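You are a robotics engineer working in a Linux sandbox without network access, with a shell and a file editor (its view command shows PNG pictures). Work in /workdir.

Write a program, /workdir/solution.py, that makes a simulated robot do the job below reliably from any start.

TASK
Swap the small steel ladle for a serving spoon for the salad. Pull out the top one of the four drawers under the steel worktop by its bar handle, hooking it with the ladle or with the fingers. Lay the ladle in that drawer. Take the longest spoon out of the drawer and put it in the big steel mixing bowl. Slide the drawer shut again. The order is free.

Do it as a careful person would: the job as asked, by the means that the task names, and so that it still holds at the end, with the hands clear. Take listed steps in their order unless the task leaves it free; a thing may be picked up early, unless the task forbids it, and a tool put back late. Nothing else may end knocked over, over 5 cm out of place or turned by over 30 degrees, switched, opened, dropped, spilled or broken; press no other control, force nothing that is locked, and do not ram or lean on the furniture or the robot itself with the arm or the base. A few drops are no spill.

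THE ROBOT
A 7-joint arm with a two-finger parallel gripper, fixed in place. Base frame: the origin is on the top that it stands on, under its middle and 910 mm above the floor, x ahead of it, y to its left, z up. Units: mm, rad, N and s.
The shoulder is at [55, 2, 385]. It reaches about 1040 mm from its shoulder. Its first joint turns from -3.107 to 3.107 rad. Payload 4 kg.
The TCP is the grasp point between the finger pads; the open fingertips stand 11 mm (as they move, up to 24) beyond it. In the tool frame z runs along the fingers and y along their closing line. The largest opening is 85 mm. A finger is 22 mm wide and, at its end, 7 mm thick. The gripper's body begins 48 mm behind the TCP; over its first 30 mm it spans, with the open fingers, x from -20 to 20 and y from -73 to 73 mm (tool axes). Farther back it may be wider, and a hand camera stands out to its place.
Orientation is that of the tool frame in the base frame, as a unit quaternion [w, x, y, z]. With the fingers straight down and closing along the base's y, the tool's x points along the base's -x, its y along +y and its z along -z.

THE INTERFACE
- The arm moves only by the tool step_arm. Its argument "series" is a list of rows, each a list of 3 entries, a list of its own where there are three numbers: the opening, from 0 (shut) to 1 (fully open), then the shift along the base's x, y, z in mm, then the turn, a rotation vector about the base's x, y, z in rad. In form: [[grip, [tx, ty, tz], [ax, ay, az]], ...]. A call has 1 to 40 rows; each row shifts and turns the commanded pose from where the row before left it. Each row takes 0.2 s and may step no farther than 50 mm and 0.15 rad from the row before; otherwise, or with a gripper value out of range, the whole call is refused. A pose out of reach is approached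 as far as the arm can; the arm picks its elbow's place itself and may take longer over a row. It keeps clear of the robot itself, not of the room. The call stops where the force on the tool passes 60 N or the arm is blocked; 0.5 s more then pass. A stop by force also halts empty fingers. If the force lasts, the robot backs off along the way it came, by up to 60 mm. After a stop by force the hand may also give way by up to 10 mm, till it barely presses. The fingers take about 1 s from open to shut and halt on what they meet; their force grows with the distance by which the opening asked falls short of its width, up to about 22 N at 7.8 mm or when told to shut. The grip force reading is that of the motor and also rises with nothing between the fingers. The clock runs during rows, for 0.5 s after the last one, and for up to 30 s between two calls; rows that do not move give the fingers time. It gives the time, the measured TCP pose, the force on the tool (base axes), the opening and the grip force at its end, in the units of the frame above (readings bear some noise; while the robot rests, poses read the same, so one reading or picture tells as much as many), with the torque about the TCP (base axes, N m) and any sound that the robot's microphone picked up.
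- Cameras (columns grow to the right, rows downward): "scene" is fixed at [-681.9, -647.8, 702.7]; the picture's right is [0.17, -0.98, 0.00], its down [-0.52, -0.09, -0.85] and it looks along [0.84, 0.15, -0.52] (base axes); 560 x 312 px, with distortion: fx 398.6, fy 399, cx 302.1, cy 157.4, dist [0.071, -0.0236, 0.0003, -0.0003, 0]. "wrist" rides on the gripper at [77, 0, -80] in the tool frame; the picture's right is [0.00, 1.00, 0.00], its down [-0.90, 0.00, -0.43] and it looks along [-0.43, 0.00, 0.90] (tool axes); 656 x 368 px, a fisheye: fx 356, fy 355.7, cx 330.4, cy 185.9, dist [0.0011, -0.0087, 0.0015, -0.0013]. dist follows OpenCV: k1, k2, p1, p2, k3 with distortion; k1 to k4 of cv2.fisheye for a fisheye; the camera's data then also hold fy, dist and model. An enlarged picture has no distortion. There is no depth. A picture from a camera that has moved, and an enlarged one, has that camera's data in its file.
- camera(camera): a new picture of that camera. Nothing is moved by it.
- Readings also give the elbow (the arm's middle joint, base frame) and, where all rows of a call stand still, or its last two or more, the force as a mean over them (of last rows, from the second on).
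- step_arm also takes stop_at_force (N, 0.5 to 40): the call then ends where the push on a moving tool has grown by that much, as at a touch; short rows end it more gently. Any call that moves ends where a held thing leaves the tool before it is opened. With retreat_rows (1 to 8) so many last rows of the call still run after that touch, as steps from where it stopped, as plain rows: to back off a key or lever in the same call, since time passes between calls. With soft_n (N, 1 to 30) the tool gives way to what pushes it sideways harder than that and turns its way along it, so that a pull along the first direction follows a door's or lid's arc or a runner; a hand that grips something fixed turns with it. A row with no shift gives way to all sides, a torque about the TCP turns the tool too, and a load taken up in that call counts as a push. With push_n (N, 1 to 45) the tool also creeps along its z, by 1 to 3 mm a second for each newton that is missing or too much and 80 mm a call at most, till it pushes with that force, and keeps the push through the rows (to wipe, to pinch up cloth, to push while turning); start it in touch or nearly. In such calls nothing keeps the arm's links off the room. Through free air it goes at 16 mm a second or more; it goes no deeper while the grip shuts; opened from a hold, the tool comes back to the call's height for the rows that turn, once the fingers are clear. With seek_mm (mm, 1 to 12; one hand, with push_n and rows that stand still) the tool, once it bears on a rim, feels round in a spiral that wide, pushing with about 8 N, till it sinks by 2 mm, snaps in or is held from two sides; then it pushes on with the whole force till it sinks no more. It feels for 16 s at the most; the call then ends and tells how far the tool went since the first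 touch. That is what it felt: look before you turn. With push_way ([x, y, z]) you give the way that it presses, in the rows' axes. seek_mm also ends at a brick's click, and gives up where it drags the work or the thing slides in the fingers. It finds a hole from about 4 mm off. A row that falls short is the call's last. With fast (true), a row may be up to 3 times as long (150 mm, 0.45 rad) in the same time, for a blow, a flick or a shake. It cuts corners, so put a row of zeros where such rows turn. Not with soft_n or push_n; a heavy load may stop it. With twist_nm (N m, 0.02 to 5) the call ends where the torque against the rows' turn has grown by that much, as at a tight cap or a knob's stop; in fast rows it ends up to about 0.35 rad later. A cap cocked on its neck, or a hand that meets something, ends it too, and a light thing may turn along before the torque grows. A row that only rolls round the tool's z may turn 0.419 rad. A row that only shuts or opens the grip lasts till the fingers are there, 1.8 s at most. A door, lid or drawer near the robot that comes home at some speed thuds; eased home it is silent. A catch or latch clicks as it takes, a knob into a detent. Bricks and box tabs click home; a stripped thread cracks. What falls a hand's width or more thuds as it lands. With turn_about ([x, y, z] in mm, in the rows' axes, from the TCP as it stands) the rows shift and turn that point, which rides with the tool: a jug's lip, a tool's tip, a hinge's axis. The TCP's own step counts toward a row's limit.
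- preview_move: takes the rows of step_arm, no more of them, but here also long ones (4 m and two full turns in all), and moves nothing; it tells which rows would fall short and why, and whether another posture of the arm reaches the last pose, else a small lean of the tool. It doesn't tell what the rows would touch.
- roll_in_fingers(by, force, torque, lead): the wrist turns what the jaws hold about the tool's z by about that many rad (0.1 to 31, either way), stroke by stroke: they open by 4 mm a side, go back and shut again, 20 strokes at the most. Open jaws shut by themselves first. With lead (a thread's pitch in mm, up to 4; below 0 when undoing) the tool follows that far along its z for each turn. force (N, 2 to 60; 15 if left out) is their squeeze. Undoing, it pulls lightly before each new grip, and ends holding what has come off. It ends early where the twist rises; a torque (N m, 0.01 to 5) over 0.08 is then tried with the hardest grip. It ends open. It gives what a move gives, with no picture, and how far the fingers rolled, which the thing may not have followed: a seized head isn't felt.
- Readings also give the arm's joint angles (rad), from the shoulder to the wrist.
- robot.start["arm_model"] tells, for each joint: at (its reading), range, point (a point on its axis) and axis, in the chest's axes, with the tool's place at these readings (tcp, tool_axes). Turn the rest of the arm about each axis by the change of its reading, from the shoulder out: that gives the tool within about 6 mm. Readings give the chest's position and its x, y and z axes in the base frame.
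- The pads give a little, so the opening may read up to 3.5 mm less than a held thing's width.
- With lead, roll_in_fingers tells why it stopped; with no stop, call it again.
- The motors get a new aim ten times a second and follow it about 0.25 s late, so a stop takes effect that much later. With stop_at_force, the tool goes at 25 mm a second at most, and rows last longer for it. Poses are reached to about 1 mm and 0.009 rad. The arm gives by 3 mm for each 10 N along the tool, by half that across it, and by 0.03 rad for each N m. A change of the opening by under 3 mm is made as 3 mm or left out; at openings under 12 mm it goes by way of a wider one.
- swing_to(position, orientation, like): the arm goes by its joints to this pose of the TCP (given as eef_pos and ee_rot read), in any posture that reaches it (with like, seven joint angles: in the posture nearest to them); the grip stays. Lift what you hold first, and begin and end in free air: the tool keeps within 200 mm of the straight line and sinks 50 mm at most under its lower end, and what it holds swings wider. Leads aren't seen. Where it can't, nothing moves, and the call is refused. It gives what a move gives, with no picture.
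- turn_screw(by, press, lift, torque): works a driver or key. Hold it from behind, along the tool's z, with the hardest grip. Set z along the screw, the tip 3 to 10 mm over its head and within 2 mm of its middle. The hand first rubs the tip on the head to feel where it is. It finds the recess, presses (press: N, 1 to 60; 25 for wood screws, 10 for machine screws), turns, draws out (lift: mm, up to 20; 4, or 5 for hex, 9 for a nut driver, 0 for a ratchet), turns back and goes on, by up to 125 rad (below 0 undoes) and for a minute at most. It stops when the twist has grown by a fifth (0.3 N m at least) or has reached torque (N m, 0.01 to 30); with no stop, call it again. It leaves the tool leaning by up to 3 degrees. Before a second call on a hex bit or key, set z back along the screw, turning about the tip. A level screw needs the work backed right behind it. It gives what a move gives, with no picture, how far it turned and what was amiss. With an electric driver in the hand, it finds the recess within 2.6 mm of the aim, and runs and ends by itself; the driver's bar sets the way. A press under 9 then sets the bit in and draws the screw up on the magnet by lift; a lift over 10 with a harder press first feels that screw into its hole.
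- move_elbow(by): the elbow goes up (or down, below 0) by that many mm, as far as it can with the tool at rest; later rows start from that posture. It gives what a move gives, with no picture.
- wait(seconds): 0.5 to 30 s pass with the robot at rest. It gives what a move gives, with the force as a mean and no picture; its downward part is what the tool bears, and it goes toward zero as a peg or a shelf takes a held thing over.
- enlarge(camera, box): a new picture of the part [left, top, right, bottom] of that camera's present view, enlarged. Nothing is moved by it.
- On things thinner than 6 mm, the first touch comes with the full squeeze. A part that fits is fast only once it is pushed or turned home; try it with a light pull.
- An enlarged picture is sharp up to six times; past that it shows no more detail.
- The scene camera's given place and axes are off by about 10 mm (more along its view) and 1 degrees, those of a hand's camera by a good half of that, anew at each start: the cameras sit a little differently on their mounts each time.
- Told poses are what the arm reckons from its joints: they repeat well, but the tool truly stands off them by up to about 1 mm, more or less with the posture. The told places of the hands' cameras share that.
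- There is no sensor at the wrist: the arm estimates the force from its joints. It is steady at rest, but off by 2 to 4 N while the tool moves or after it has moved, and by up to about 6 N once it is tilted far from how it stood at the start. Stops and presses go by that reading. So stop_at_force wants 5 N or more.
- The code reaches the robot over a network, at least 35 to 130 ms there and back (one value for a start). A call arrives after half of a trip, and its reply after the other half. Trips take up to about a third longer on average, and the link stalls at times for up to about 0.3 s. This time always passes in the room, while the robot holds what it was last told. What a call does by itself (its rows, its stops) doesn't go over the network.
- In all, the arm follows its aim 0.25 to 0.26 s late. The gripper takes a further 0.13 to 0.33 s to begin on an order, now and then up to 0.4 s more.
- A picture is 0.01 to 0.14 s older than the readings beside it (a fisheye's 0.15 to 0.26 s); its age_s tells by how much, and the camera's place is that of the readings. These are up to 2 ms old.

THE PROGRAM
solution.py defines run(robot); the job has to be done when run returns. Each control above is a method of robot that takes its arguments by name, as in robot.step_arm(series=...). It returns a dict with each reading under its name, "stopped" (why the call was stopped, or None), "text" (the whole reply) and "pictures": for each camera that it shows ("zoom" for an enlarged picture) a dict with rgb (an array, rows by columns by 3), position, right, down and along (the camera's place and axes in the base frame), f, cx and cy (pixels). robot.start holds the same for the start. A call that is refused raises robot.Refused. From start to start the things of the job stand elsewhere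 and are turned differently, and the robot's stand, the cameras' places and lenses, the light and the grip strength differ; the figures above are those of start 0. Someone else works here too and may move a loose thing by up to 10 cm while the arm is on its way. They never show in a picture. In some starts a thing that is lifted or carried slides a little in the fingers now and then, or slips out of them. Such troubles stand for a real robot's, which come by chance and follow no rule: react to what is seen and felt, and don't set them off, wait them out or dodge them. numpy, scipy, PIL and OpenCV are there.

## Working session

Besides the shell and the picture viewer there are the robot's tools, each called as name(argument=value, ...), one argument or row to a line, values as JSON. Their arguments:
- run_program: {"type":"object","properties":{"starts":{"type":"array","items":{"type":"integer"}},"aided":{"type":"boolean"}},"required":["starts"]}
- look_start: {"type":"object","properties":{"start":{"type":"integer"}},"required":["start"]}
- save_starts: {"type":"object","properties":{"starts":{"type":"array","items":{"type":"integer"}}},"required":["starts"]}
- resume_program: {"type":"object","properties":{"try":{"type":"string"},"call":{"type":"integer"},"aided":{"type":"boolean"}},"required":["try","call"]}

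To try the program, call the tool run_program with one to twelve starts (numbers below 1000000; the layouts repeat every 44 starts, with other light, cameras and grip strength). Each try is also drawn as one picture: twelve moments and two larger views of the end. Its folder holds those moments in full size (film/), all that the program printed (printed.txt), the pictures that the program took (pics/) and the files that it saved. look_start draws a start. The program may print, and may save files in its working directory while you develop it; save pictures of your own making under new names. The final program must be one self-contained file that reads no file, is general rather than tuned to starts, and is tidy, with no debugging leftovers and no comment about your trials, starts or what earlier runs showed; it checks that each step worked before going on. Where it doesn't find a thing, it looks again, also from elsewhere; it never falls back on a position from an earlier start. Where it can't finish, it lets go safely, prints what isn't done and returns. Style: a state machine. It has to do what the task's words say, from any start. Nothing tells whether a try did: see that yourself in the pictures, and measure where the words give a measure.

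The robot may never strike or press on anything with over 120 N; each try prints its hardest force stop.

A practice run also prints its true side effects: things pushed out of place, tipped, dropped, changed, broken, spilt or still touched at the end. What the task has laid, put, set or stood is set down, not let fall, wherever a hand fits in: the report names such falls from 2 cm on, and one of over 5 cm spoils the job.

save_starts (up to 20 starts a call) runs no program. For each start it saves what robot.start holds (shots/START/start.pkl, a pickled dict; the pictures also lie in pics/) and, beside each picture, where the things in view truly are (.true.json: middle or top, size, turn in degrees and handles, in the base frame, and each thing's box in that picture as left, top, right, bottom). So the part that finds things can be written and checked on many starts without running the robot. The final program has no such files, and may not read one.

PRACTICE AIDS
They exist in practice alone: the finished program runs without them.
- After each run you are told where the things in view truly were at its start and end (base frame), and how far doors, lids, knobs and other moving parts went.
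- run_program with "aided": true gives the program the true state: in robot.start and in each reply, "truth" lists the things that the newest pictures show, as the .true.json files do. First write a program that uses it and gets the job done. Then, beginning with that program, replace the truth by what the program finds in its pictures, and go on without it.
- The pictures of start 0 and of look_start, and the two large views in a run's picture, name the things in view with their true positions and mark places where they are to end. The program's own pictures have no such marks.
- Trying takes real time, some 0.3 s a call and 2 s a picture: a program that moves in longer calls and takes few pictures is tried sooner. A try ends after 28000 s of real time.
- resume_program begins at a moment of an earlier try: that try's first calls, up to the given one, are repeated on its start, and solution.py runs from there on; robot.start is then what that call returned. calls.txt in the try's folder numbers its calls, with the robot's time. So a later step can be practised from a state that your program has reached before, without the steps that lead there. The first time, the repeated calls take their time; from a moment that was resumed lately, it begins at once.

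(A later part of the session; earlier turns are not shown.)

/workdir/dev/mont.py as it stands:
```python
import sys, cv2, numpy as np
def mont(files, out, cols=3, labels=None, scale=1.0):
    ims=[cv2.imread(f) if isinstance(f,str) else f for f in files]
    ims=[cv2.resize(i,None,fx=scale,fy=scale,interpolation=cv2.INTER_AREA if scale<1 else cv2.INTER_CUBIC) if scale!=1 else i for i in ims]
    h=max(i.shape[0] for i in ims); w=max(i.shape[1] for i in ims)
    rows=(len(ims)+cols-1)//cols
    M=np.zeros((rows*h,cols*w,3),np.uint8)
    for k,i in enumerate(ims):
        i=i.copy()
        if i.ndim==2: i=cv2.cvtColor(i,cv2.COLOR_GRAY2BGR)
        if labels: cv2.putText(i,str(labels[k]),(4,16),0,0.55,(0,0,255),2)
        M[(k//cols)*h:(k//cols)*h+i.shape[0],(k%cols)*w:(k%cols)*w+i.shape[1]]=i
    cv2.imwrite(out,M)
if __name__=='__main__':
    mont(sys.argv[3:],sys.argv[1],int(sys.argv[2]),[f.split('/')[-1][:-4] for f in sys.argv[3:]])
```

```bash
cd /workdir/dev; cat p_see.py
```

```text
NOTES = []
NOTE = NOTES.append
# ---------------------------------------------------------------- pictures

class Outline:
    """Points along curves, each with the curve's direction there and the number of the part that it belongs to."""

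    def __init__(self, *parts, spacing=4.0):
        rows = []
        for number, curves in enumerate(parts):
            for curve in map(np.array, curves):
                run = np.append(0, np.cumsum(np.linalg.norm(np.diff(curve, axis=0), axis=1)))
                marks = np.linspace(0, run[-1], int(run[-1] / spacing) + 2)
                knots = np.column_stack([np.interp(marks, run, column) for column in curve.T])
                steps = np.diff(knots, axis=0)
                rows.append(np.column_stack([knots[1:] - steps / 2, steps / np.linalg.norm(steps, axis=1)[:, None],
                                             np.full(len(steps), number)]))
        rows = np.vstack(rows).astype(np.float32)
        self.points, self.tangents = rows[:, :3], rows[:, 3:6]
        self.members = np.float32(rows[:, 6:] == np.arange(len(parts)))


def edge_tensor(image):
    """The gradient at twice its angle, so that both sides of a line add up; its length is the edge's energy."""
    gx, gy = (cv2.Scharr(image, cv2.CV_32F, *order) / 32 for order in ((1, 0), (0, 1)))
    tensor = cv2.GaussianBlur(np.dstack([(gx * gx - gy * gy).mean(2), (2 * gx * gy).mean(2)]), (0, 0), 0.6)
    return tensor, np.linalg.norm(tensor, axis=2)


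class Picture:
    """A picture of the hand camera, turned into a field that tells where sharp edges are and how they run."""

    def __init__(self, data, mount, opening):
        self.data = data
        self.told_axes = np.column_stack([data[name] for name in ("right", "down", "along")])
        self.R = self.told_axes @ CAMERA_AXES.T
        self.p = data["position"] - self.R @ CAMERA_PLACE
        self.set_mount(mount)
        light = cv2.GaussianBlur(np.log(data["rgb"].astype(np.float32) + 12), (0, 0), 0.7)
        self.texture = np.clip((light - cv2.GaussianBlur(light, (0, 0), 3)).mean(2), -0.1, 0.1)
        tensor, energy = edge_tensor(light)
        _, detail = edge_tensor(light - 0.85 * cv2.GaussianBlur(light, (0, 0), 1.9))
        self.sharpness = detail / (detail + max(6 * np.median(detail), 1e-4))
        field = tensor * (self.sharpness / (cv2.dilate(energy, np.ones((3, 3))) + 1e-9))[..., None]
        self.fields = {0: np.dstack([field, np.ones_like(energy)])}
        if opening is not None:
            self.hide_fingers(opening)

    def set_mount(self, mount):
        """Corrects the camera's told place by a shift and by a turn about the TCP, both in its own axes."""
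        spin = Rotation.from_rotvec(self.told_axes @ mount[3:]).as_matrix()
        self.eye = np.float32(self.p + spin @ (self.data["position"] + self.told_axes @ mount[:3] - self.p))
        self.axes = np.float32(spin @ self.told_axes)

    def project(self, points):
        data = self.data
        x, y, z = np.moveaxis((np.asarray(points, np.float32) - self.eye) @ self.axes, -1, 0)
        if data.get("model") == "fisheye":
            off_axis = np.hypot(x, y) + 1e-6
            angle = np.arctan2(off_axis, z)
            scale = angle * np.polyval(np.float32([*data["dist"][::-1], 1]), angle * angle) / off_axis
        else:
            scale = 1 / np.maximum(z, 1e-3)
        return data["cx"] + data["f"] * x * scale, data["cy"] + data.get("fy", data["f"]) * y * scale

    def ground(self, height):
        """Where the ray of each pixel of an enlarged picture comes down to this height."""
        v, u = np.indices(self.sharpness.shape, np.float32)
        rays = np.dstack([u - self.data["cx"], v - self.data["cy"], np.full_like(u, self.data["f"])]) @ self.axes.T
        return self.eye + rays * ((height - self.eye[2]) / np.minimum(rays[..., 2:], -1e-3))

    def only(self, mask):
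        """A copy of the picture with all but these pixels out of view."""
        part = copy.copy(self)
        part.fields = {0: self.fields[0] * mask[..., None]}
        return part

    def hide_fingers(self, opening):
        covered, half, tip = np.zeros(self.sharpness.shape, np.uint8), opening / 2, tip_reach(opening)
        for side, box in itertools.product((1, -1), (((-13, 13), (half - 1.5, half + 13), (tip - 40, tip + 1)),
                                                     ((-20, 20), (half - 8, half + 32), (tip - 64, tip - 34)))):
            corners = self.project(self.p + np.array(list(itertools.product(*box))) * [1, side, 1] @ self.R.T)
            cv2.fillConvexPoly(covered, cv2.convexHull(np.int32(np.clip(np.column_stack(corners), -1e4, 1e4))), 1)
        self.fields = self.only(covered == 0).fields

    def sample(self, image, u, v):
        u, v, shape = np.float32(u).reshape(-1, u.shape[-1]), np.float32(v).reshape(-1, u.shape[-1]), u.shape
        chunks = [cv2.remap(image, u[i:i + 30000], v[i:i + 30000], cv2.INTER_LINEAR) for i in range(0, len(u), 30000)]
        return np.concatenate(chunks).reshape(shape + image.shape[2:])

    def edges_near(self, points):
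        """Whether sharp edges show close to each of these points."""
        strength = cv2.GaussianBlur(np.hypot(*np.moveaxis(self.fields[0], -1, 0)[:2]), (0, 0), 5)
        return self.sample(cv2.dilate(strength, np.ones((9, 9))), *self.project(points[None] + 10 * UP))[0] > 0.12

    def agreement(self, points, tangents, blur=0):
        """How well, from -1 to 1, an edge runs along each point's tangent, and whether the point is in view."""
        if blur not in self.fields:
            gain = np.float32([1 + blur / 2, 1 + blur / 2, 1])
            self.fields[blur] = np.clip(cv2.GaussianBlur(self.fields[0], (0, 0), blur) * gain, -1, 1)
        u, v = self.project(points)
        du, dv = np.subtract(self.project(points + tangents), (u, v))
        a, b, seen = np.moveaxis(self.sample(self.fields[blur], u, v), -1, 0)
        return (a * (dv * dv - du * du) - b * 2 * du * dv) / (du * du + dv * dv + 1e-9), seen


def climb(score, start, steps):
    """The nearest peak of score, and its height."""
    start, steps = np.array(start, float), np.array(steps, float)
    simplex = np.vstack([np.zeros(len(start)), np.eye(len(start))])
    best = optimize.minimize(lambda x: -score(start + x * steps), simplex[0], method="Nelder-Mead",
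                             options=dict(initial_simplex=simplex, xatol=0.05, fatol=1e-3, maxfev=300))
    return start + best.x * steps, -best.fun


def highest(found):
    return max(found, key=lambda peak: peak[1])


def peaks(scores, places, apart, count):
    """The indices of the best scores whose places lie apart from each other."""
    found, left = [], np.array(scores, float)
    while len(found) < count and np.isfinite(left.max(initial=-np.inf)):
        found.append(int(np.argmax(left)))
        left[np.linalg.norm(places - places[found[-1]], axis=1) < apart] = -np.inf
    return found


def match(pictures, model, origins, axes, slack=0.0, least_seen=0.6):
    """For each origin, how well each part of a model placed there shows, give or take slack mm.

    A model gives its outline for the way to the eye. A part counts as poorer where less than the share
    least_seen of it is in view.
    """
    origins, total, seen = np.reshape(origins, (-1, 1, 3)), 0, 0
    for picture in pictures:
        to_eye = picture.eye - origins.mean(axis=(0, 1))
        outline = model(*np.round(unit(to_eye) @ axes, 1))
        blur = np.round(2 * slack * picture.data["f"] / np.linalg.norm(to_eye)) / 2
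        found = picture.agreement(np.float32(origins + outline.points @ axes.T), np.float32(outline.tangents @ axes.T), blur)
        shares = np.array(found) @ (outline.members / outline.members.sum(axis=0))
        total, seen = total + shares[0], seen + shares[1]
    return total / np.maximum(seen, least_seen)


# ---------------------------------------------------------------- how the things look

@functools.lru_cache(maxsize=None)
def finger_model(*_):
    return Outline([np.array(edge) * [1, side, 1] for side in (1, -1) for edge in (
        [(11, 48.8, -25), (11, 48.8, 5)], [(11, 43.75, -25), (11, 43.75, 5)], [(-11.2, 42.5, -22), (-11.2, 42.5, 5)],
        [(8.8, 43.5, 10.3), (8.8, 48, 10.3)], [(6, 42.5, 11.1), (-6, 42.5, 11.1)], [(11, 44, -26.5), (11, 48, -26.5)])],
        spacing=2)


@functools.lru_cache(maxsize=None)
def edge_model(*_):
    """The bright line on the worktop's rounded edge."""
    return Outline([[(-900, EDGE + 2.4, 0), (900, EDGE + 2.4, 0)]], spacing=12)


@functools.lru_cache(maxsize=None)
def bar_model(*toward):
    """The streaks along a bar handle and its posts, and the places beside and beyond it where none should be."""
    x, y = np.eye(3)[:2]
    across_bar, across_post = unit(np.cross(x, toward)), unit(np.cross(y, toward))

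    def along_bar(offsets, start, end):
        return [[offset * across_bar + side * u * x for u in (start, end)] for offset in offsets for side in (1, -1)]

    return Outline(along_bar((-6, -3, 0, 3, 6), 0, 98),
                   [[side * 80 * x + offset * across_post + v * y for v in (9, 38)]
                    for offset in (-4, 0, 4) for side in (1, -1)],
                   along_bar((-10, 10), 0, 98), along_bar((-4, 0, 4), 106, 140), spacing=8)


@functools.lru_cache(maxsize=None)
def bowl_model(*_):
    return Outline(*([circle(z * UP, UP, radius)] for radius, z in ((129.5, 123.5), (122, 124), (57, 4))), spacing=10)


def arc(ring, keep):
    """The stretch of a closed curve whose points are marked."""
    first = np.argmax(keep & ~np.roll(keep, 1))
    return np.roll(ring, -first, axis=0)[:keep.sum()]


@functools.lru_cache(maxsize=None)
def utensil_model(shape, spacing, *toward):
    """The outer and inner half of the handle, the head's far contour and its rim, and where a longer thing would go on."""
    marks = np.linspace(*shape.handle[[0, -1], 0], 13)
    outer, inner = shape.sides(marks[:7], toward), shape.sides(marks[6:], toward)
    flat = np.float32(shape.head @ axes_from(toward, [1, 0, 0.01])[:, :2])
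    hull = cv2.convexHull(flat, returnPoints=False)[:, 0]
    contour = arc(shape.head[hull], flat[hull, 0] > flat[:, 0].min() + 0.2 * np.ptp(flat[:, 0]))
    rim = shape.rim if np.dot(shape.inward, toward) < 0.05 else arc(shape.rim, (shape.rim - shape.tips[1]) @ toward > -1)
    return Outline(outer + [[side[0] - [3, 0, 0] for side in outer]], inner, [contour], [rim],
                   [[side[0] + u * unit(side[0] - side[-1]) for u in (18, 45)] for side in outer], spacing=spacing)


def rate_bar(pictures, frame, places, slack):
    bar, posts, beside, beyond = match(pictures, bar_model, frame.origin + places @ frame.axes.T, frame.axes, slack).T
    return 0.6 * bar + 0.4 * posts - 0.25 * np.maximum(beside, 0) - 0.3 * np.maximum(beyond, 0)


def rate_utensil(picture, thing, slack, shifts=0.0):
    model = functools.partial(utensil_model, thing.shape, 3 + 4 * slack)
    parts = match([picture], model, thing.origin + shifts, thing.axes, slack)
    return (parts[:, :4].mean(axis=1) + parts[:, :3].min(axis=1)) / 2 - 0.3 * np.maximum(parts[:, 4], 0)


def unhidden(picture, room, height):
    """The part of a picture that shows the top at this height, with no furniture or bowl in the way."""
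    def ground(z):
        return np.moveaxis(room.frame.local(picture.ground(z)), -1, 0)[:2]

    if height < FLOOR / 2:
        mask = (ground(0)[1] < EDGE - 3) & (ground(-38)[1] < EDGE - 3) & (ground(-43)[1] > 62 - room.pulled)
        for x, y in (ground(FLOOR), ground(WALL_TOP)):
            mask &= (np.abs(x) < HALF_WIDTH - 4) & (y > FRONT_WALL + 4 - room.pulled)
    else:
        mask = np.abs(ground(0)[1] - EDGE) > 7
    if room.bowl is not None:
        for radius, z in BOWL_PROFILE[2:]:
            mask &= np.linalg.norm((picture.ground(z) - room.bowl.top)[..., :2], axis=2) > radius + 4
    return picture.only(mask)


# ---------------------------------------------------------------- finding things

MAYBE, LIKELY, SURE = 0.38, 0.48, 0.57      # how well a utensil shows


def find_mount(pictures):
    """How the hand camera sits off its told place, from where the open fingers show in its pictures."""
    def score(shifts, roll, slack=0.0):
        total = 0
        for picture in pictures:
            picture.set_mount([0, 0, 0, 0, 0, roll])
            total = total + match([picture], finger_model, picture.p - shifts @ picture.told_axes.T, picture.R, slack)[:, 0]
        return total / len(pictures)

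    shifts = grid((-14, 15), (-14, 15), (-20, 21, 2))
    best, quality = highest(climb(lambda x: score(x[:3], x[3])[0], [*shifts[i], roll], [0.5, 0.5, 1, 0.005])
                            for i in peaks(score(shifts, 0.0, 0.45), shifts, 3, 2) for roll in (-0.01, 0, 0.01))
    return np.array([*best[:3], 0, 0, best[3]])


def find_turn(ahead, spun, aside, mount):
    """The mount with the turn that makes pictures from one spot agree: one downwards, one spun round, one to the side."""
    points = (ahead.eye * [1, 1, 0] + grid((-360, 360, 4), (-360, 360, 4), (0, 1))).reshape(180, 180, 3)

    def likeness(other, angles):
        views = []
        for picture in (ahead, other):
            picture.set_mount([*mount[:3], *angles])
            views.append(picture.sample(picture.texture * picture.fields[0][..., 2], *picture.project(points)))
        a, b = (view * (views[0] * views[1] != 0) for view in views)
        return np.sum(a * b) / np.sqrt(np.sum(a * a) * np.sum(b * b) + 1e-9)

    tilts = grid((-0.033, 0.034, 0.003), (-0.033, 0.034, 0.003))
    tilt, _ = climb(lambda x: likeness(spun, [*x, 0]), max(tilts, key=lambda x: likeness(spun, [*x, 0])), [0.001] * 2)
    roll = max(np.arange(-0.035, 0.035, 0.0005), key=lambda x: likeness(aside, [*tilt, x]))
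    NOTE([mount[5], likeness(spun, [*tilt, roll]), likeness(aside, [*tilt, roll])])
    return np.array([*mount[:3], *tilt, roll])


def rate_edge(pictures, frame, offsets, slack):
    origins = frame.origin + np.reshape(offsets, (-1, 1)) * frame.y
    return np.array([match([picture], edge_model, origins, frame.axes, slack)[:, 0] for picture in pictures])


def find_edge(pictures):
    """A frame at the long straight edge of the top that the robot stands on, or None."""
    def score(angle, offsets, slack):
        shares = rate_edge(pictures, Frame([0, 0], heading(angle)), offsets, slack)
        return (shares.mean(axis=0) + shares.min(axis=0)) / 2

    lines = grid((0, 2 * np.pi, 0.012), (-350, -60, 3))
    scores = np.concatenate([score(angle, np.unique(lines[:, 1]), 2.0) for angle in np.unique(lines[:, 0])])
    (angle, offset), quality = highest(climb(lambda x: score(*x, 1.0)[0], lines[i], [0.005, 2])
                                       for i in peaks(scores, lines * [500, 1], 8, 6))
    NOTE(quality)
    return Frame(offset * heading(angle), heading(angle)) if quality > 0.1 else None


def fit_edge(pictures, frame):
    """The frame, shifted and turned to where the worktop's edge shows in pictures taken from over the top."""
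    def moved(angle, offset):
        return Frame(frame.at(0, offset, 0), turn(UP, angle) @ frame.y)

    best = np.zeros(2)
    for slack in (3.0, 1.5, 0.7):
        best, _ = climb(lambda x: rate_edge(pictures, moved(*x), 0.0, slack).mean(), best, [0.002 * slack, slack])
    return moved(*best)


def find_drawers(picture, frame):
    """How far along the counter the stack of four drawers is, from their bar handles; or None."""
    middle = frame.local(picture.eye)[0]
    places = grid((middle - 560, middle + 560, 2), (-10, 11, 2), (BAR_HEIGHT, BAR_HEIGHT + 1))
    scores = np.concatenate([np.mean([rate_bar([picture], frame, part - below * DRAWER_PITCH * UP, 1.0)
                                      for below in range(4)], axis=0) for part in np.array_split(places, 10)])
    NOTE([round(float(scores[i]),2) for i in peaks(scores,places,30,3)])
    return places[scores.argmax(), 0] if scores.max() > 0.23 else None


def find_pull(picture, frame):
    """How far the top drawer is out, from where its bar shows; or None."""
    places = grid((-490, 15, 1), (-8, 9, 2), (BAR_HEIGHT, BAR_HEIGHT + 1))[:, [1, 0, 2]]
    scores = np.concatenate([rate_bar([picture], frame, part, 0.7) for part in np.array_split(places, 20)])
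    NOTE([round(float(scores[i]),2) for i in peaks(scores,places,30,2)])
    return -places[scores.argmax(), 1] if scores.max() > 0.38 else None


def find_bowl(pictures, room):
    """The mixing bowl on the worktop, or None."""
    def score(feet, axes, slack):
        return match(pictures, bowl_model, feet, axes, slack) @ [0.5, 0.3, 0.2]

    def fit(place):
        def rate(x, slack):
            bowl = Bowl(x[:2], x[2:])
            return score(bowl.foot, bowl.axes, slack)[0] - 0.5 * np.hypot(*x[2:])

        best = [*place[:2], 0, 0]
        for slack in (3.0, 1.0):
            best, quality = climb(lambda x: rate(x, slack), best, slack * np.array([2, 2, 0.015, 0.015]))
        return Bowl(best[:2], best[2:]), quality

    places = room.frame.origin + grid((-650, 651, 5), (50, 420, 5), (0, 1)) @ room.frame.axes.T
    bowl, quality = highest(fit(places[i]) for i in peaks(score(places, np.eye(3), 3.0), places, 8, 5))
    NOTE([quality, np.degrees(np.arccos(bowl.axes[2,2]))])
    return bowl if quality > 0.35 else None


def bowl_shows(picture, room):
    """Whether the bowl's rim, of which little may be in view, runs where it is thought to be."""
    feet = room.bowl.foot + grid((-6, 7, 2), (-6, 7, 2), (0, 1))
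    quality = match([picture], bowl_model, feet, room.bowl.axes, 1.5, least_seen=0.12)[:, :2].mean(axis=1).max()
    NOTE(quality)
    return quality > 0.3


def fit_lying(picture, shape, place, bearing, roll):
    """The utensil lying about like this that shows best, and how well it does."""
    def posed(x):
        return Utensil.lying(shape, place + [x[0], x[1], 0], bearing + x[2], roll + 0.45 * np.tanh(x[3]))

    best = np.zeros(4)
    for slack in (2.5, 1.0):
        best, quality = climb(lambda x: rate_utensil(picture, posed(x), slack)[0], best,
                              slack * np.array([1, 1, 0.01, 0.2]))
    return posed(best), quality


def rate_places(picture, shape, places, bearing, roll, slack):
    return rate_utensil(picture, Utensil.lying(shape, np.zeros(3), bearing, roll), slack, places[:, None])


def settle(picture, shape, place, bearing, roll):
    """The best of the ways of lying close to this one, and its score."""
    places = place + grid((-18, 19, 3), (-7.5, 8, 2.5), (0, 1)) @ turn(UP, bearing).T
    bearings = bearing + np.radians(np.arange(-5, 6, 2))
    scores = np.array([rate_places(picture, shape, places, other, roll, 1.7) for other in bearings])
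    i, j = np.unravel_index(scores.argmax(), scores.shape)
    return (places[j], bearings[i], roll), scores.max()


def best_apart(guesses, count):
    """The best ways of lying that differ from each other, out of these pairs of a way and its score."""
    marks = np.array([[*place, *(100 * heading(bearing)), 20 * roll] for (place, bearing, roll), _ in guesses])
    return [guesses[i][0] for i in peaks([score for _, score in guesses], marks, 15, count)]


def scan_for(picture, shape, places, rolls):
    """The best fits in a picture of a utensil that lies over one of these places."""
    places, guesses = places[picture.edges_near(places)], []
    for roll, bearing in itertools.product(rolls if len(places) else (), np.radians(np.arange(0, 360, 6))):
        scores = rate_places(picture, shape, places, bearing, roll, 3.5)
        guesses += [((places[i], bearing, roll), scores[i]) for i in peaks(scores, places, 30, 3)]
    guesses = [settle(picture, shape, *guess) for guess in best_apart(guesses, 30 * len(rolls))]
    return [fit_lying(picture, shape, *guess) for guess in best_apart(guesses, 4)]


def find_lying(shape, pictures, room, height, expected=None):
    """The likeliest utensil of this shape on the worktop or on the drawer's floor, and how well it shows."""
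    pictures, frame, fits = [unhidden(picture, room, height) for picture in pictures], room.frame, [(None, 0.0)]
    if expected is not None:
        (x, y, _), bearing, roll = expected.rest()
        fits += [fit_lying(picture, shape, *settle(picture, shape, np.array([x, y, height]), bearing, other)[0])
                 for picture in pictures for other in itertools.chain(*shape.rolls) if np.cos(other - roll) > 0.5]
    reach = ((-250, 251, 7), (FRONT_WALL - room.pulled, 540 - room.pulled, 7)) if height < 0 else (
        (-650, 651, 7), (EDGE, 340, 7))
    places = frame.origin + grid(*reach, (height, height + 1)) @ frame.axes.T
    for rolls in shape.rolls:
        if highest(fits)[1] < SURE:
            fits += [fit for picture in pictures for fit in scan_for(picture, shape, places, rolls)]
    thing, quality = highest(fits)
    NOTE([len(fits),round(float(quality),2),round(float(max([q for t, q in fits if t is None or np.abs(t.origin - thing.origin).max() > 50])),2)])
    return thing, quality


def find_in_bowl(picture, room):
    """The spoon that leans in the bowl, or None."""
    def moved(thing, x):
        return Utensil(SPOON, thing.origin + x[:3], thing.axes @ Rotation.from_rotvec(x[3:]).as_matrix())

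    def fit(thing):
        best, quality = climb(lambda x: rate_utensil(picture, moved(thing, x), 1.5)[0], np.zeros(6),
                              [3, 3, 3, 0.15, 0.04, 0.03])
        return moved(thing, best), quality

    guesses = [room.bowl.holding(leaning_spoon(lean, roll, skew), bearing)
               for lean, roll, skew, bearing in itertools.product(
                   (0.5, 0.6, 0.67, 0.78), (0,), (-0.15, -0.07, 0, 0.07, 0.15), np.arange(0, 6.28, 0.06))]
    scores = [rate_utensil(picture, thing, 3.5)[0] for thing in guesses]
    thing, quality = highest(fit(guesses[i]) for i in peaks(scores, np.array([g.ends().ravel() for g in guesses]), 15, 4))
    NOTE(quality)
    return thing if quality > 0.3 else None


class FloorMap:
    """How far each place of the open drawer's floor is from anything that lies there, or from what is not seen."""
    CELL = 2.0

    def __init__(self, pictures, room):
        self.corner = np.array([-HALF_WIDTH, FRONT_WALL - room.pulled])
        xs, ys = np.arange(self.corner[0], HALF_WIDTH, self.CELL), np.arange(self.corner[1], EDGE, self.CELL)
        cells = np.stack([*np.meshgrid(xs, ys, indexing="ij"), np.full((len(xs), len(ys)), FLOOR + 6)], axis=-1)
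        seen, taken = np.zeros((2, len(xs), len(ys)), bool)
        for picture in (unhidden(picture, room, FLOOR) for picture in pictures):
            pixels = picture.project(room.frame.origin + cells @ room.frame.axes.T)
            field = picture.fields[0]
            seen |= picture.sample(field[..., 2], *pixels) > 0.9
            taken |= picture.sample(cv2.GaussianBlur(np.hypot(field[..., 0], field[..., 1]), (0, 0), 2), *pixels) > 0.2
        self.distances = ndimage.distance_transform_edt(np.pad(seen & ~taken, 1))[1:-1, 1:-1] * self.CELL

    def gap(self, places):
        cells = np.moveaxis((places - self.corner) / self.CELL, -1, 0)
        return ndimage.map_coordinates(self.distances, cells, order=0)
```

```bash
cd /workdir/dev; cat fake.py; cat lib.py; cat seeit.py; cat wrap.py; ls /workdir; ls /workdir/tries | tail -20
```

```text
import sys,json,pickle,time,os
MODE='truth'
for f in('p_motion','p_plan','p_see','p_job','truth','wrap'): exec(compile(open(f'/workdir/dev/{f}.py').read(),f,'exec'))
W.fake=True
class Dummy(Picture):
    def __init__(s,data,mount,opening): s.data=dict(index=0); s.eye=W.job.arm.p+W.job.arm.R@CAMERA_PLACE
    def set_mount(s,m): pass
Picture=Dummy; find_mount=lambda p:np.zeros(6); find_turn=lambda a,b,c,m:m
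Job.snap=lambda s,wide: None
class Fake:
    class Refused(Exception): pass
    def __init__(s,i):
        s.start=pickle.load(open(f'/workdir/shots/{i}/start.pkl','rb')); s.r=dict(s.start); s.rows=0; s.low=99; s.dragged=None; s.notes=[]
    def step_arm(s,series,stop_at_force=None):
        a=W.job.arm; p,R=a.p.copy(),a.R.copy(); s.rows+=len(series)
        for g,t,w in series:
            assert np.linalg.norm(t)<=50 and np.linalg.norm(w)<=.15
            p=p+t; R=Rotation.from_rotvec(w).as_matrix()@R
            if a.posture(p,R,0) is None and W.state not in s.notes: s.notes.append(W.state)
        q=a.posture(p,R,0); x,y,z,w=Rotation.from_matrix(R).as_quat()
        o=g*85 if g>0 else (11 if W.state in('unlatch','take_spoon','put_spoon','take_ladle','lay_ladle') else 0)
        s.r.update({'eef_pos':p,'ee_rot':[w,x,y,z],'opening':o,'stopped':None,'text':'heard: click','joint angles':a.joints if q is None else q}); return s.r
    def swing_to(s,position,orientation,like):
        a=W.job.arm; P=np.array([a.tool_pose(q)[0] for q in np.linspace(a.joints,like,10)]); s.rows+=int(5+14*np.abs(a.joints-like).max())
        if P[:,2].min()<P[[0,-1],2].min()-45 or segment_distance(P,P[0],P[-1]+1e-3).max()>190: s.notes.append('refused '+W.state)
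        s.r.update({'eef_pos':position,'ee_rot':orientation,'joint angles':np.array(like),'stopped':None}); return s.r
_pd=plan_drag
def plan_drag(arm,room,thing):
    e=_pd(arm,room,thing); F=room.frame
    if e:
        k=np.linalg.norm(thing.ends()-e[0],axis=1).argmax(); piv=thing.ends()[k]*[1,1,0]; a=(e[0]-piv)[:2]; b=a+e[2][:2]; ang=np.arctan2(b[1],b[0])-np.arctan2(a[1],a[0])
        arm.robot.dragged=Utensil(thing.shape,piv+turn(UP,ang)@(thing.origin-piv),turn(UP,ang)@thing.axes); arm.robot.notes.append(('drag',F.local(e[0]).round().tolist(),(e[1][:,2]@F.axes).round(1).tolist(),(e[1][:,0]@F.axes).round(1).tolist()))
    return e
def trial(i,X,Y,yaw):
    r=Fake(i); W.T={}; W.finds=[]
    for c in('scene','wrist'):
        for t in json.load(open(f'/workdir/shots/{i}/pics/000_{c}.true.json'))['things']: W.T[t['name']]=t
    F=_truth_frame(); W.job=J=Job(r)
    def lying(shape,pictures,room,z,expected=None):
        if expected:
            if r.dragged is not None: expected=r.dragged; r.dragged=None
            return expected
        if shape is SPOON: return Utensil.lying(SPOON,F.at(X,Y-room.pulled,FLOOR),np.arctan2(F.x[1],F.x[0])+np.radians(yaw)) if z<0 else None
        return _lying(shape,z)
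    TRUE['find_lying']=lambda *a:_q(lying(*a)); t=time.time(); print(i,end=' ')
    import io; b=io.StringIO()
    with contextlib.redirect_stdout(b): J.run()
    print(list(dict.fromkeys(b.getvalue().strip().split('\n'))),r.notes,r.rows,round(time.time()-t),flush=True)
known={0:(-100,97,172),1:(-34,497,-170),2:(45,162,-167),3:(-63,262,172),5:(-14,463,18),6:(102,221,90),7:(46,355,90),8:(133,220,90),10:(125,129,-20),11:(206,218,-78),12:(160,220,90),13:(122,220,90),14:(-17,417,-162),15:(128,212,90),16:(46,297,89),17:(47,292,89),19:(11,221,90),20:(179,385,-92),21:(84,410,-21),22:(135,221,89),24:(-24,394,9),26:(86,220,90),27:(46,279,89),28:(98,221,90),29:(218,378,-97),30:(216,292,100),31:(15,220,89),32:(85,220,89),33:(94,206,-165),34:(91,221,89),35:(207,340,-107),36:(89,221,90),37:(46,343,90),43:(46,382,89)}
if __name__=='__main__':
    for i in eval(sys.argv[1]): trial(i,*known.get(i,(46,293,90)))
import sys,json,glob,pickle,time,os
for f in('p_motion','p_plan','p_see','truth'): exec(compile(open(f'/workdir/dev/{f}.py').read(),f,'exec'))
sys.path.insert(0,'/workdir/dev')
from vis import load
from mont import mont
def draw(pic,P,im=None,col=(0,255,0),k=1):
    if im is None: im=cv2.resize(pic.data['rgb'][...,::-1],None,fx=k,fy=k,interpolation=cv2.INTER_CUBIC)
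    for u,v in zip(*pic.project(P)):
        if abs(u)<5e3 and abs(v)<5e3: cv2.circle(im,(int(round((u+.5)*k-.5)),int(round((v+.5)*k-.5))),1 if k>1 else 0,col,-1)
    return im
def field_image(pic,blur=0):
    f=pic.fields[blur]; h=(np.arctan2(f[...,1],f[...,0])%(2*np.pi))/2/np.pi*180
    return cv2.cvtColor(np.dstack([h,np.full_like(h,200),np.clip(np.linalg.norm(f[...,:2],axis=2),0,1)*255]).astype(np.uint8),cv2.COLOR_HSV2BGR)
def true_frame(T):
    d=T['top drawer']; a=np.array(d['axis']); a=heading(np.round(np.arctan2(a[1],a[0])/np.radians(5))*np.radians(5)); return Frame(np.array(d['handles'][0])-a*d['now'],-a)
class Rb: pass
def layout(i):
    r=Rb(); r.start=pickle.load(open(f'/workdir/shots/{i}/start.pkl','rb')); arm=Arm(r); T={}
    for c in('scene','wrist'):
        for t in json.load(open(f'/workdir/shots/{i}/pics/000_{c}.true.json'))['things']: T[t['name']]=t
    room=Room(arm); room.frame=true_frame(T)
    room.bowl=Bowl(T['steel mixing bowl']['centre'])
    l=T['sauce ladle']; room.ladle=true_thing(LADLE,l)
    return arm,room
class Run:
    def __init__(s,r):
        s.dir=sorted(glob.glob(f'/workdir/runs/*{r}'))[-1]; s.name=os.path.basename(s.dir); s.start=int(s.name.split('start')[1])
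        d=pickle.load(open(s.dir+'/finds.pkl','rb')); s.finds,s.pics=d['finds'],d['pics']
        s.files=sorted(glob.glob(s.dir+'/pics/*.png'))[2:]; s.mount=s.finds[0]['mount']
        s.arm,s.room=layout(s.start%44); s.F=s.room.frame
    def data(s,i):
        d={k:v for k,v in load(s.files[i]).items() if v is not None}; d['index']=i; return d
    def pic(s,i): return Picture(s.data(i),s.mount,s.pics[i]['opening'])
    def unpack(s,x):
        k=x[0]
        if k=='pic': return s.pic(x[1])
        if k=='list': return [s.unpack(y) for y in x[1]]
        if k=='room':
            r=Room(s.arm); vars(r).update({a:s.unpack(b) for a,b in x[1].items()})
            if isinstance(r.bowl,np.ndarray): r.bowl=Bowl(r.bowl)
            return r
        if k=='bowl': return Bowl(x[1],x[2])
        if k=='frame': return Frame(x[1],x[2])
        if k=='shape': return dict(ladle=LADLE,spoon=SPOON)[x[1]]
        if k=='thing': return Utensil(dict(ladle=LADLE,spoon=SPOON)[x[1]],x[2],x[3])
        return x[1]
    def args(s,e): return [s.unpack(x) for x in e['args']]
    def show(s,ids,cols=4,scale=.6,out='/workdir/dev/m.png'):
        mont([s.files[i] for i in ids],out,cols,labels=[f"{s.start}:{i} {s.pics[i]['state']}" for i in ids],scale=scale)
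    def where(s,t):
        a=heading(np.radians(t['yaw']))@s.F.axes
        return (s.F.local(t['centre']).round().astype(int).tolist(),int(np.degrees(np.arctan2(a[1],a[0]))),t['tilt'],t['foot_top_z'])
def crop(p,th,lab,size=150,k=2.6):
    u,v=p.project(th.at(th.shape.points)); c=int((u.min()+u.max())/2),int((v.min()+v.max())/2); h=int(max(np.ptp(u),np.ptp(v))/2*1.25); k=470/(2*h)
    o=utensil_model(th.shape,4,*np.round(unit(p.eye-th.origin)@th.axes,1))
    im=draw(p,th.at(o.points),k=k); im=cv2.copyMakeBorder(im,500,500,500,500,0); x,y=int(c[0]*k)+500,int(c[1]*k)+500
    im=im[y-235:y+235,x-235:x+235].copy(); cv2.putText(im,lab,(5,20),0,.6,(0,0,255),2); return im
def floor_pic(R,e):
    A=R.args(e); m=FloorMap(*A); room=A[1]; d=m.distances
    xs,ys=np.meshgrid(np.arange(-254,254,1.1),np.arange(18,-400,-1.1)); P=room.frame.origin+np.dstack([xs,ys,xs*0+FLOOR+4])@room.frame.axes.T
    out=np.zeros(xs.shape+(3,),np.uint8)
    for p in A[0]:
        u,v=p.project(P); im=p.sample(p.data['rgb'][...,::-1].copy(),u,v); ok=(p.sample(unhidden(p,room,FLOOR).fields[0][...,2],u,v)>.5)|(out.sum(2)==0); out[ok]=im[ok]
    g=m.gap(np.dstack([xs,ys])); out[g<=0]=out[g<=0]*.6+[0,0,100]; out[(g>19)&(g<21.5)]=(0,160,0); cv2.putText(out,str(R.start),(5,20),0,.7,(255,0,0),2); return out
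def true_mount(R):
    """mount that best fits the truly placed things"""
    f=R.dir+'/mount.npy'
    if os.path.exists(f): return np.load(f)
    obs=[]; seen=set()
    for e in R.finds:
        if 'T' not in e: continue
        T=e['T']; ids=lambda a:[a[1]] if a[0]=='pic' else [x[1] for x in a[1]]
        if e['name']=='find_pull':
            c=np.array([[0,-T['top drawer']['now'],BAR_HEIGHT]]); obs+=[(R.pic(i),lambda p,s,c=c:rate_bar([p],R.F,c,s)[0]) for i in ids(e['args'][0])[:1]]
        if e['name']=='find_bowl' and e['state']!='put_spoon':
            c=np.array(T['steel mixing bowl']['centre'])*[1,1,0]; obs+=[(R.pic(i),lambda p,s,c=c:match([p],bowl_model,c,np.eye(3),s)[0]@[.5,.3,.2]) for i in ids(e['args'][0])[-1:]]
        if e['name']=='find_lying' and len(obs)<14 and first(R.unpack(e['true'])) is not None:
            th=first(R.unpack(e['true']))
            if abs(th.rest()[2])<.1: obs+=[(R.pic(i),lambda p,s,th=th:rate_utensil(p,th,s)[0]) for i in ids(e['args'][1])]
        if e['name']=='find_edge': obs+=[(R.pic(i),lambda p,s:.5*rate_edge([p],R.F,0.,s)[0,0]) for i in ids(e['args'][0])]
    fp=Picture(R.data(0),R.mount,None); obs.append((fp,lambda p,s:2*match([p],finger_model,p.p,p.R,s/6)[0,0]))
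    def score(m,s):
        for p,_ in obs: p.set_mount(m)
        return np.mean([f(p,s) for p,f in obs])
    m=R.finds[3]['mount']
    for s in(4,2,1,1): m,q=climb(lambda m:score(m,s),m,s*np.array([.4,.4,.7,.003,.003,.003]))
    np.save(f,m); return m
def first(x): return x[0] if isinstance(x,(list,tuple)) else x
"""seeit.py run:idx ... : crops of the fits (raw above, overlay below)"""
exec(open('/workdir/dev/lib.py').read())
ims=[]
for a in sys.argv[1:]:
    r,i=a.split(':'); R=Run('start'+r if '_' not in r else r); e=R.finds[int(i)]; R.mount=e['mount']; A=R.args(e); g,q=find_lying(*A); tr=first(R.unpack(e['true'])) if 'true' in e else None
    p=max(A[1],key=lambda p:rate_utensil(unhidden(p,A[2],A[3]),g,1.)[0])
    parts=match([unhidden(p,A[2],A[3])],functools.partial(utensil_model,g.shape,7.),g.origin,g.axes,1.)[0]
    ims.append(cv2.resize(crop(p,g,f'{a} {q:.2f} {parts.round(2)}'.replace('0.','.')),(400,400),interpolation=cv2.INTER_AREA))
    print(a,round(q,2),round(g.rest()[2],2),tr and (round(tr.rest()[2],2),[rate_utensil(unhidden(p,A[2],A[3]),tr,s)[0].round(2) for s in(1.,2.5) for p in A[1]]))
while len(ims)%3: ims.append(ims[0]*0)
cv2.imwrite('/workdir/dev/m.png',np.vstack([np.hstack(ims[i:i+3]) for i in range(0,len(ims),3)]))

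# ---- dev wrapper
import json as _json, pickle as _pickle, time as _time, sys as _sys
class W: T={}; npic=0; job=None; finds=[]; pics=[]; state=''; log=None; fake=False
def _truth_frame():
    d=W.T['top drawer']; a=np.array(d['axis']); a=heading(np.round(np.arctan2(a[1],a[0])/np.radians(5))*np.radians(5)); return Frame(np.array(d['handles'][0])-a*d['now'],-a)
def _lying(shape,z):
    t=W.T.get({'spoon':'serving spoon','ladle':'sauce ladle'}[shape.name])
    th=t and true_thing(shape,t)
    return th if th and abs(th.rest()[0][2]-z)<5 else None
class TrueMap:
    def __init__(s,pictures,room):
        s.x0,s.y0=-260,-460; g=np.zeros((250,260),np.uint8); F=room.frame
        cv2.rectangle(g,(3,int((74-room.pulled-s.y0)/2)),(257,int((18-s.y0)/2)),1,-1)
        for t in W.T.values():
            if 'size' in t and 'centre' in t and -160<t['centre'][2]<-100:
                a=heading(np.radians(t['yaw'])); b=np.cross(UP,a); c=np.array(t['centre'])
                P=F.local([c+a*i*t['size'][0]/2+b*j*t['size'][1]/2 for i,j in((1,1),(1,-1),(-1,-1),(-1,1))])[:,:2]
                cv2.fillPoly(g,[np.round((P-[s.x0,s.y0])/2).astype(np.int32)],0)
        s.d=cv2.distanceTransform(g,cv2.DIST_L2,5)*2
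    def gap(s,P):
        i=np.clip(np.round((P-[s.x0,s.y0])/2).astype(int),0,[259,249]); return s.d[i[...,1],i[...,0]]
def _edge(pictures):
    F=_truth_frame(); return Frame(F.at(F.local([0,0,0])[0],0,0),F.y)
def _inbowl(pictures,room):
    t=W.T.get('serving spoon')
    if t is None or t['centre'][2]<20 or np.hypot(*(np.array(t['centre'])-room.bowl.top)[:2])>125: return None
    way=heading(np.radians(t['yaw'])); lean=np.radians(t['tilt']); A=axes_from(UP*np.cos(lean)+way*np.sin(lean),way)
    return Utensil(SPOON,np.array(t['centre'])-10*A[:,2],A)
def _q(t): return t,float(t is not None)
TRUE=dict(find_edge=_edge,
  find_drawers=lambda picture,frame: frame.local(_truth_frame().at(0,0,-113))[0],
  fit_edge=lambda pictures,frame: _truth_frame(),
  find_pull=lambda pictures,frame: W.job.room.pulled if W.fake else W.T['top drawer']['now'],
  find_bowl=lambda pictures,room,near=False: Bowl(W.T['steel mixing bowl']['centre']),
  find_lying=lambda shape,pictures,room,z,expected=None: _q(expected if W.fake and expected else _lying(shape,z)),
  find_in_bowl=lambda pictures,room: room.spoon_in_bowl if W.fake else _inbowl(pictures,room),
  bowl_shows=lambda picture,room: bool(np.linalg.norm(np.array(W.T['steel mixing bowl']['centre'][:2])-(room.bowl.top+room.bowl.foot)[:2]/2)<10),
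  FloorMap=TrueMap)
def _differ(a,b):
    if a is None or b is None: return 0. if a is b else 999.
    if isinstance(a,tuple): return _differ(a[0] if a[1]>(LIKELY if b[0] else SURE) else None,b[0])
    if isinstance(a,Frame): return max(abs(np.dot(a.at(x,0,0)-b.origin,b.y)) for x in(-700,0,700))
    if isinstance(a,Utensil): return float(np.linalg.norm(np.subtract(a.ends(),b.ends()),axis=1).max())
    if hasattr(a,'gap'): return 0.
    if isinstance(a,Bowl): return float(np.linalg.norm((a.top+a.foot-b.top-b.foot)[:2])/2)
    if isinstance(b,bool): return float(bool(a)!=b)
    return float(np.linalg.norm(np.subtract(a,b)))
def _pack(x):
    if isinstance(x,Picture): return ('pic',x.data['index'])
    if isinstance(x,(list,tuple)): return ('list',[_pack(y) for y in x])
    if isinstance(x,Room): return ('room',{k:_pack(v) for k,v in vars(x).items() if k!='arm'})
    if isinstance(x,Frame): return ('frame',x.origin,x.y)
    if isinstance(x,Bowl): return ('bowl',x.foot,Rotation.from_matrix(x.axes).as_rotvec()[:2])
    if isinstance(x,Shape): return ('shape',x.name)
    if isinstance(x,Utensil): return ('thing',x.shape.name,x.origin,x.axes)
    if hasattr(x,'gap'): return ('val',None)
    return ('val',x)
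LIMIT=dict(find_edge=12,find_drawers=6,fit_edge=5,find_pull=6,find_bowl=6,find_lying=10,find_in_bowl=30,FloorMap=1,bowl_shows=.5)
def _wrap(name):
    real=globals().get(name)
    def f(*a,**k):
        e=dict(name=name,state=W.state,args=[_pack(x) for x in a],kw=k,mount=None if W.fake else W.job.mount.copy())
        got=true=None; t0=_time.time()
        if MODE!='truth': got=real(*a,**k); e['got']=_pack(got)
        e['time']=_time.time()-t0; e['notes']=list(NOTES); NOTES.clear()
        if W.T:
            true=TRUE[name](*a,**k); e['true']=_pack(true); e['T']=dict(W.T)
        W.finds.append(e)
        if MODE=='truth': return true
        if W.T:
            d=_differ(got,true)
            if d>LIMIT[name]:
                print('?',W.state,name,len(W.finds)-1,'none' if got is None else round(d),np.round(e['notes'][-1],2) if e['notes'] else '')
        return got
    globals()[name]=f
for _n in TRUE: _wrap(_n)
class Spy:
    def __init__(s,robot):
        s._r=robot; s.start=robot.start; s.Refused=robot.Refused; s._f=open('spy.txt','w'); s._n=0
        W.T={t['name']:t for t in robot.start.get('truth',[])}
    def __getattr__(s,name):
        fn=getattr(s._r,name)
        def call(**kw):
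            s._n+=1
            a={k:v for k,v in kw.items() if k!='series'}
            if 'series' in kw: a['n']=len(kw['series']); a['d']=np.round(np.sum([r[1] for r in kw['series']],0)).tolist(); a['g']=round(kw['series'][-1][0],2)
            a={k:(np.round(v,2).tolist() if isinstance(v,list) else v) for k,v in a.items()}
            try: o=fn(**kw)
            except Exception as e:
                s._f.write(f'{s._n} {W.state} {name} {a} REFUSED {e}\n'); s._f.flush(); raise
            W.T.update({t['name']:t for t in o.get('truth',[])})
            for d in (o.get('pictures') or {}).values():
                d['index']=len(W.pics); W.pics.append(dict(state=W.state,opening=W.job.arm.opening,call=s._n,held=_pack(W.job.arm.held),T=dict(W.T),caller=[_sys._getframe(i).f_code.co_name for i in range(2,5)]))
            extra=[l for l in o['text'].split('\n') if l.split(':')[0] not in('clock','eef_pos','ee_rot','ft_force','ft_torque','opening','finger_force','joint angles','elbow','chest position','chest axes',"joints allow a turn about the tool's z of")]
            if 'eef_pos' in o: s._f.write(f"{s._n} {W.state} {name} {a} -> t{o['clock']} {o['eef_pos']} F{o['ft_force']} o{o['opening']} q{np.round(o['joint angles'],2).tolist()} {extra}\n")
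            else: s._f.write(f'{s._n} {W.state} {name} {a} pic {len(W.pics)-1}\n')
            s._f.flush(); return o
        return call
def _tag(name):
    m=getattr(Job,name)
    def f(self):
        W.state=name; return m(self)
    setattr(Job,name,f)
for _s in State:
    if _s is not State.DONE: _tag(_s.name.lower())
def run(robot):
    try:
        W.job=Job(Spy(robot)); W.job.run()
    except Exception as e:
        import traceback; print('CRASH',repr(e),[f'{f.name}:{f.lineno}' for f in traceback.extract_tb(e.__traceback__)][-5:])
    _pickle.dump(dict(finds=W.finds,pics=W.pics),open('finds.pkl','wb'))
dev
pics
runs
shots
solution.py
start0ls: cannot access '/workdir/tries': No such file or directory
```

```bash
cd /workdir; ls runs | tail -20; cat dev/sp.py; cat dev/trk.py; cat dev/truth.py; cat dev/evl.py; cat dev/rep.py
```

```text
021_start98
021_start99
022_start107
022_start108
022_start109
022_start114
022_start115
022_start117
022_start119
022_start120
022_start121
022_start122
022_start123
022_start124
023_start117
023_start98
024_start133
024_start137
024_start161
024_start164
"""sp.py run state [from to]: compact call log"""
import sys,re,glob
d=sorted(glob.glob(f'/workdir/runs/*{sys.argv[1]}'))[-1]; L=[l for l in open(d+'/spy.txt') if sys.argv[2] in l.split()[1]]
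a,b=(int(x) for x in (sys.argv[3:5] or (0,9999)))
for l in L:
    if not a<=int(l.split()[0])<=b or ' wait ' in l: continue
    l=re.sub(r"'mean force: \[[^\]]*\]',? ?",'',l); l=l.replace('step_arm ','').replace("'",'').replace('.0,',',').replace('.0]',']').replace(', ',',').replace(': ','=').replace('stop_at_force','saf')
    l=re.sub(r'the force on the tool changed.*got','touch',l); l=re.sub(r'\{camera=wrist.*\} ','',l)
    if len(sys.argv)<6: l=re.sub(r' q\[[^\]]*\]','',l)
    p=l.split(' ',2); print(p[0],p[2].strip()[:230].replace(' []',''))
"""trk.py run thing: true place vs seen place at each find"""
exec(open('/workdir/dev/lib.py').read())
R=Run(sys.argv[1]); nm=sys.argv[2]; last=None
for i,e in enumerate(R.finds):
    if e['name']=='find_lying' and e['args'][0][1]==nm:
        t=e['T'].get({'ladle':'sauce ladle','spoon':'serving spoon'}[nm]); g=R.unpack(e['got']); tr=first(R.unpack(e['true']))
        w=t and R.where(t)[:3]
        if w!=last or len(sys.argv)>3: print(i,'call',R.pics[e['args'][1][1][-1][1]]['call'] if e['args'][1][1] else None,w,round(float(g[1]),2),None if tr is None or g[0] is None else ((g[0].ends()-tr.ends())@R.F.axes)[:,:2].round().tolist())
        last=w

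def true_thing(shape,t):
    """best guess of the 6-dof pose from a truth entry"""
    yaw,tilt=np.radians(t['yaw']),np.radians(t['tilt']); c=np.array([0,0,29.7 if shape is LADLE else 10.7]); opts=[]
    ground=FLOOR if t['centre'][2]<-80 else 0.
    for s in(1,-1):
        th=Utensil.lying(shape,np.array([0,0,ground]),yaw,s*tilt); th.origin=th.origin+(np.array(t['centre'])-th.at(c))*[1,1,0]
        h=t.get('handles'); opts.append((np.linalg.norm((th.at([-38,0,19])-h[0])[:2]) if h and shape is LADLE else 0,th))
    th=min(opts,key=lambda o:o[0])[1]
    return th if abs(th.at(c)[2]-t['centre'][2])<12 else None
"""evl.py name part nparts globs: rerun a finder on recorded calls"""
exec(open('/workdir/dev/lib.py').read())
name,k,n=sys.argv[1],int(sys.argv[2]),int(sys.argv[3]); out=[]
for d in sorted(sum((glob.glob('/workdir/runs/'+g) for g in sys.argv[4:]),[]))[k::n]:
    R=Run(os.path.basename(d)); seen={}
    for i,e in enumerate(R.finds):
        if e['name']!=name or 'T' not in e: continue
        R.mount=e['mount']
        if name=='find_lying':
            t=e['T'].get({'ladle':'sauce ladle','spoon':'serving spoon'}[e['args'][0][1]])
            key=(e['args'][0][1],len(e['args']),e['args'][3][1],len(e['args'][1][1]),t and tuple(np.round(np.array(t['centre'])/10)))
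        else: key=e['state']
        seen[key]=seen.get(key,0)+1
        if seen[key]>(2 if name!='find_lying' or R.start in(107,109,120) else 1): continue
        A=R.args(e); NOTES.clear(); t0=time.time(); g=globals()[name](*A); dt=time.time()-t0; tr=R.unpack(e['true'])
        if name=='find_lying':
            tr=first(tr); err=None if tr is None or g[0] is None else float(np.abs(g[0].ends()-tr.ends()).max())
            rec=dict(shape=A[0].name,close=len(A)>4,z=A[3],err=err,q=g[1],roll=g[0] and g[0].rest()[2],troll=tr and tr.rest()[2],old=e['notes'][-1] if e.get('notes') else None,place=g[0] and R.F.local(g[0].origin).round())
        elif name=='find_bowl': rec=dict(err=g and float(np.linalg.norm((g.top+g.foot)[:2]/2-e['T']['steel mixing bowl']['centre'][:2])),tilt=e['T']['steel mixing bowl']['tilt'],n=len(A[0]))
        else: rec=dict(got=g is not None and g is not False,true=tr is not None and tr is not False)
        out.append(dict(rec,run=R.name,i=i,notes=NOTES[-1] if NOTES else None,dt=dt))
pickle.dump(out,open(f'/tmp/{name}{k}.pkl','wb'))
import pickle,numpy as np
L=sum((pickle.load(open(f'/tmp/find_lying{k}.pkl','rb')) for k in(0,1)),[])
for sh in('ladle','spoon'):
  for close in(False,True):
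    S=[x for x in L if x['shape']==sh and x['close']==close]
    good=[x for x in S if x['err'] is not None and x['err']<12]; bad=[x for x in S if not(x['err'] is not None and x['err']<12)]
    print(sh,'close' if close else 'far','good',len(good),np.percentile([x['q'] for x in good],[0,5,25,50,75]).round(2),'err',np.percentile([x['err'] for x in good],[50,90,100]).round(1),'bad',len(bad))
    print('   low',[(x['run'][-3:],x['i'],round(float(x['q']),2)) for x in sorted(good,key=lambda x:x['q'])[:5]])
    print('   bad',[(x['run'][-3:],x['i'],round(float(x['q']),2),x['err'] and round(x['err']),x['roll'] and round(float(x['roll']),1),x['place'] is not None and x['place'][:2].astype(int).tolist()) for x in sorted(bad,key=lambda x:-x['q'])[:9]])
    if not close: print('   second',sorted([round(float(x['notes'][2]),2) for x in good])[-8:])
print(np.mean([x['dt'] for x in L]))
```

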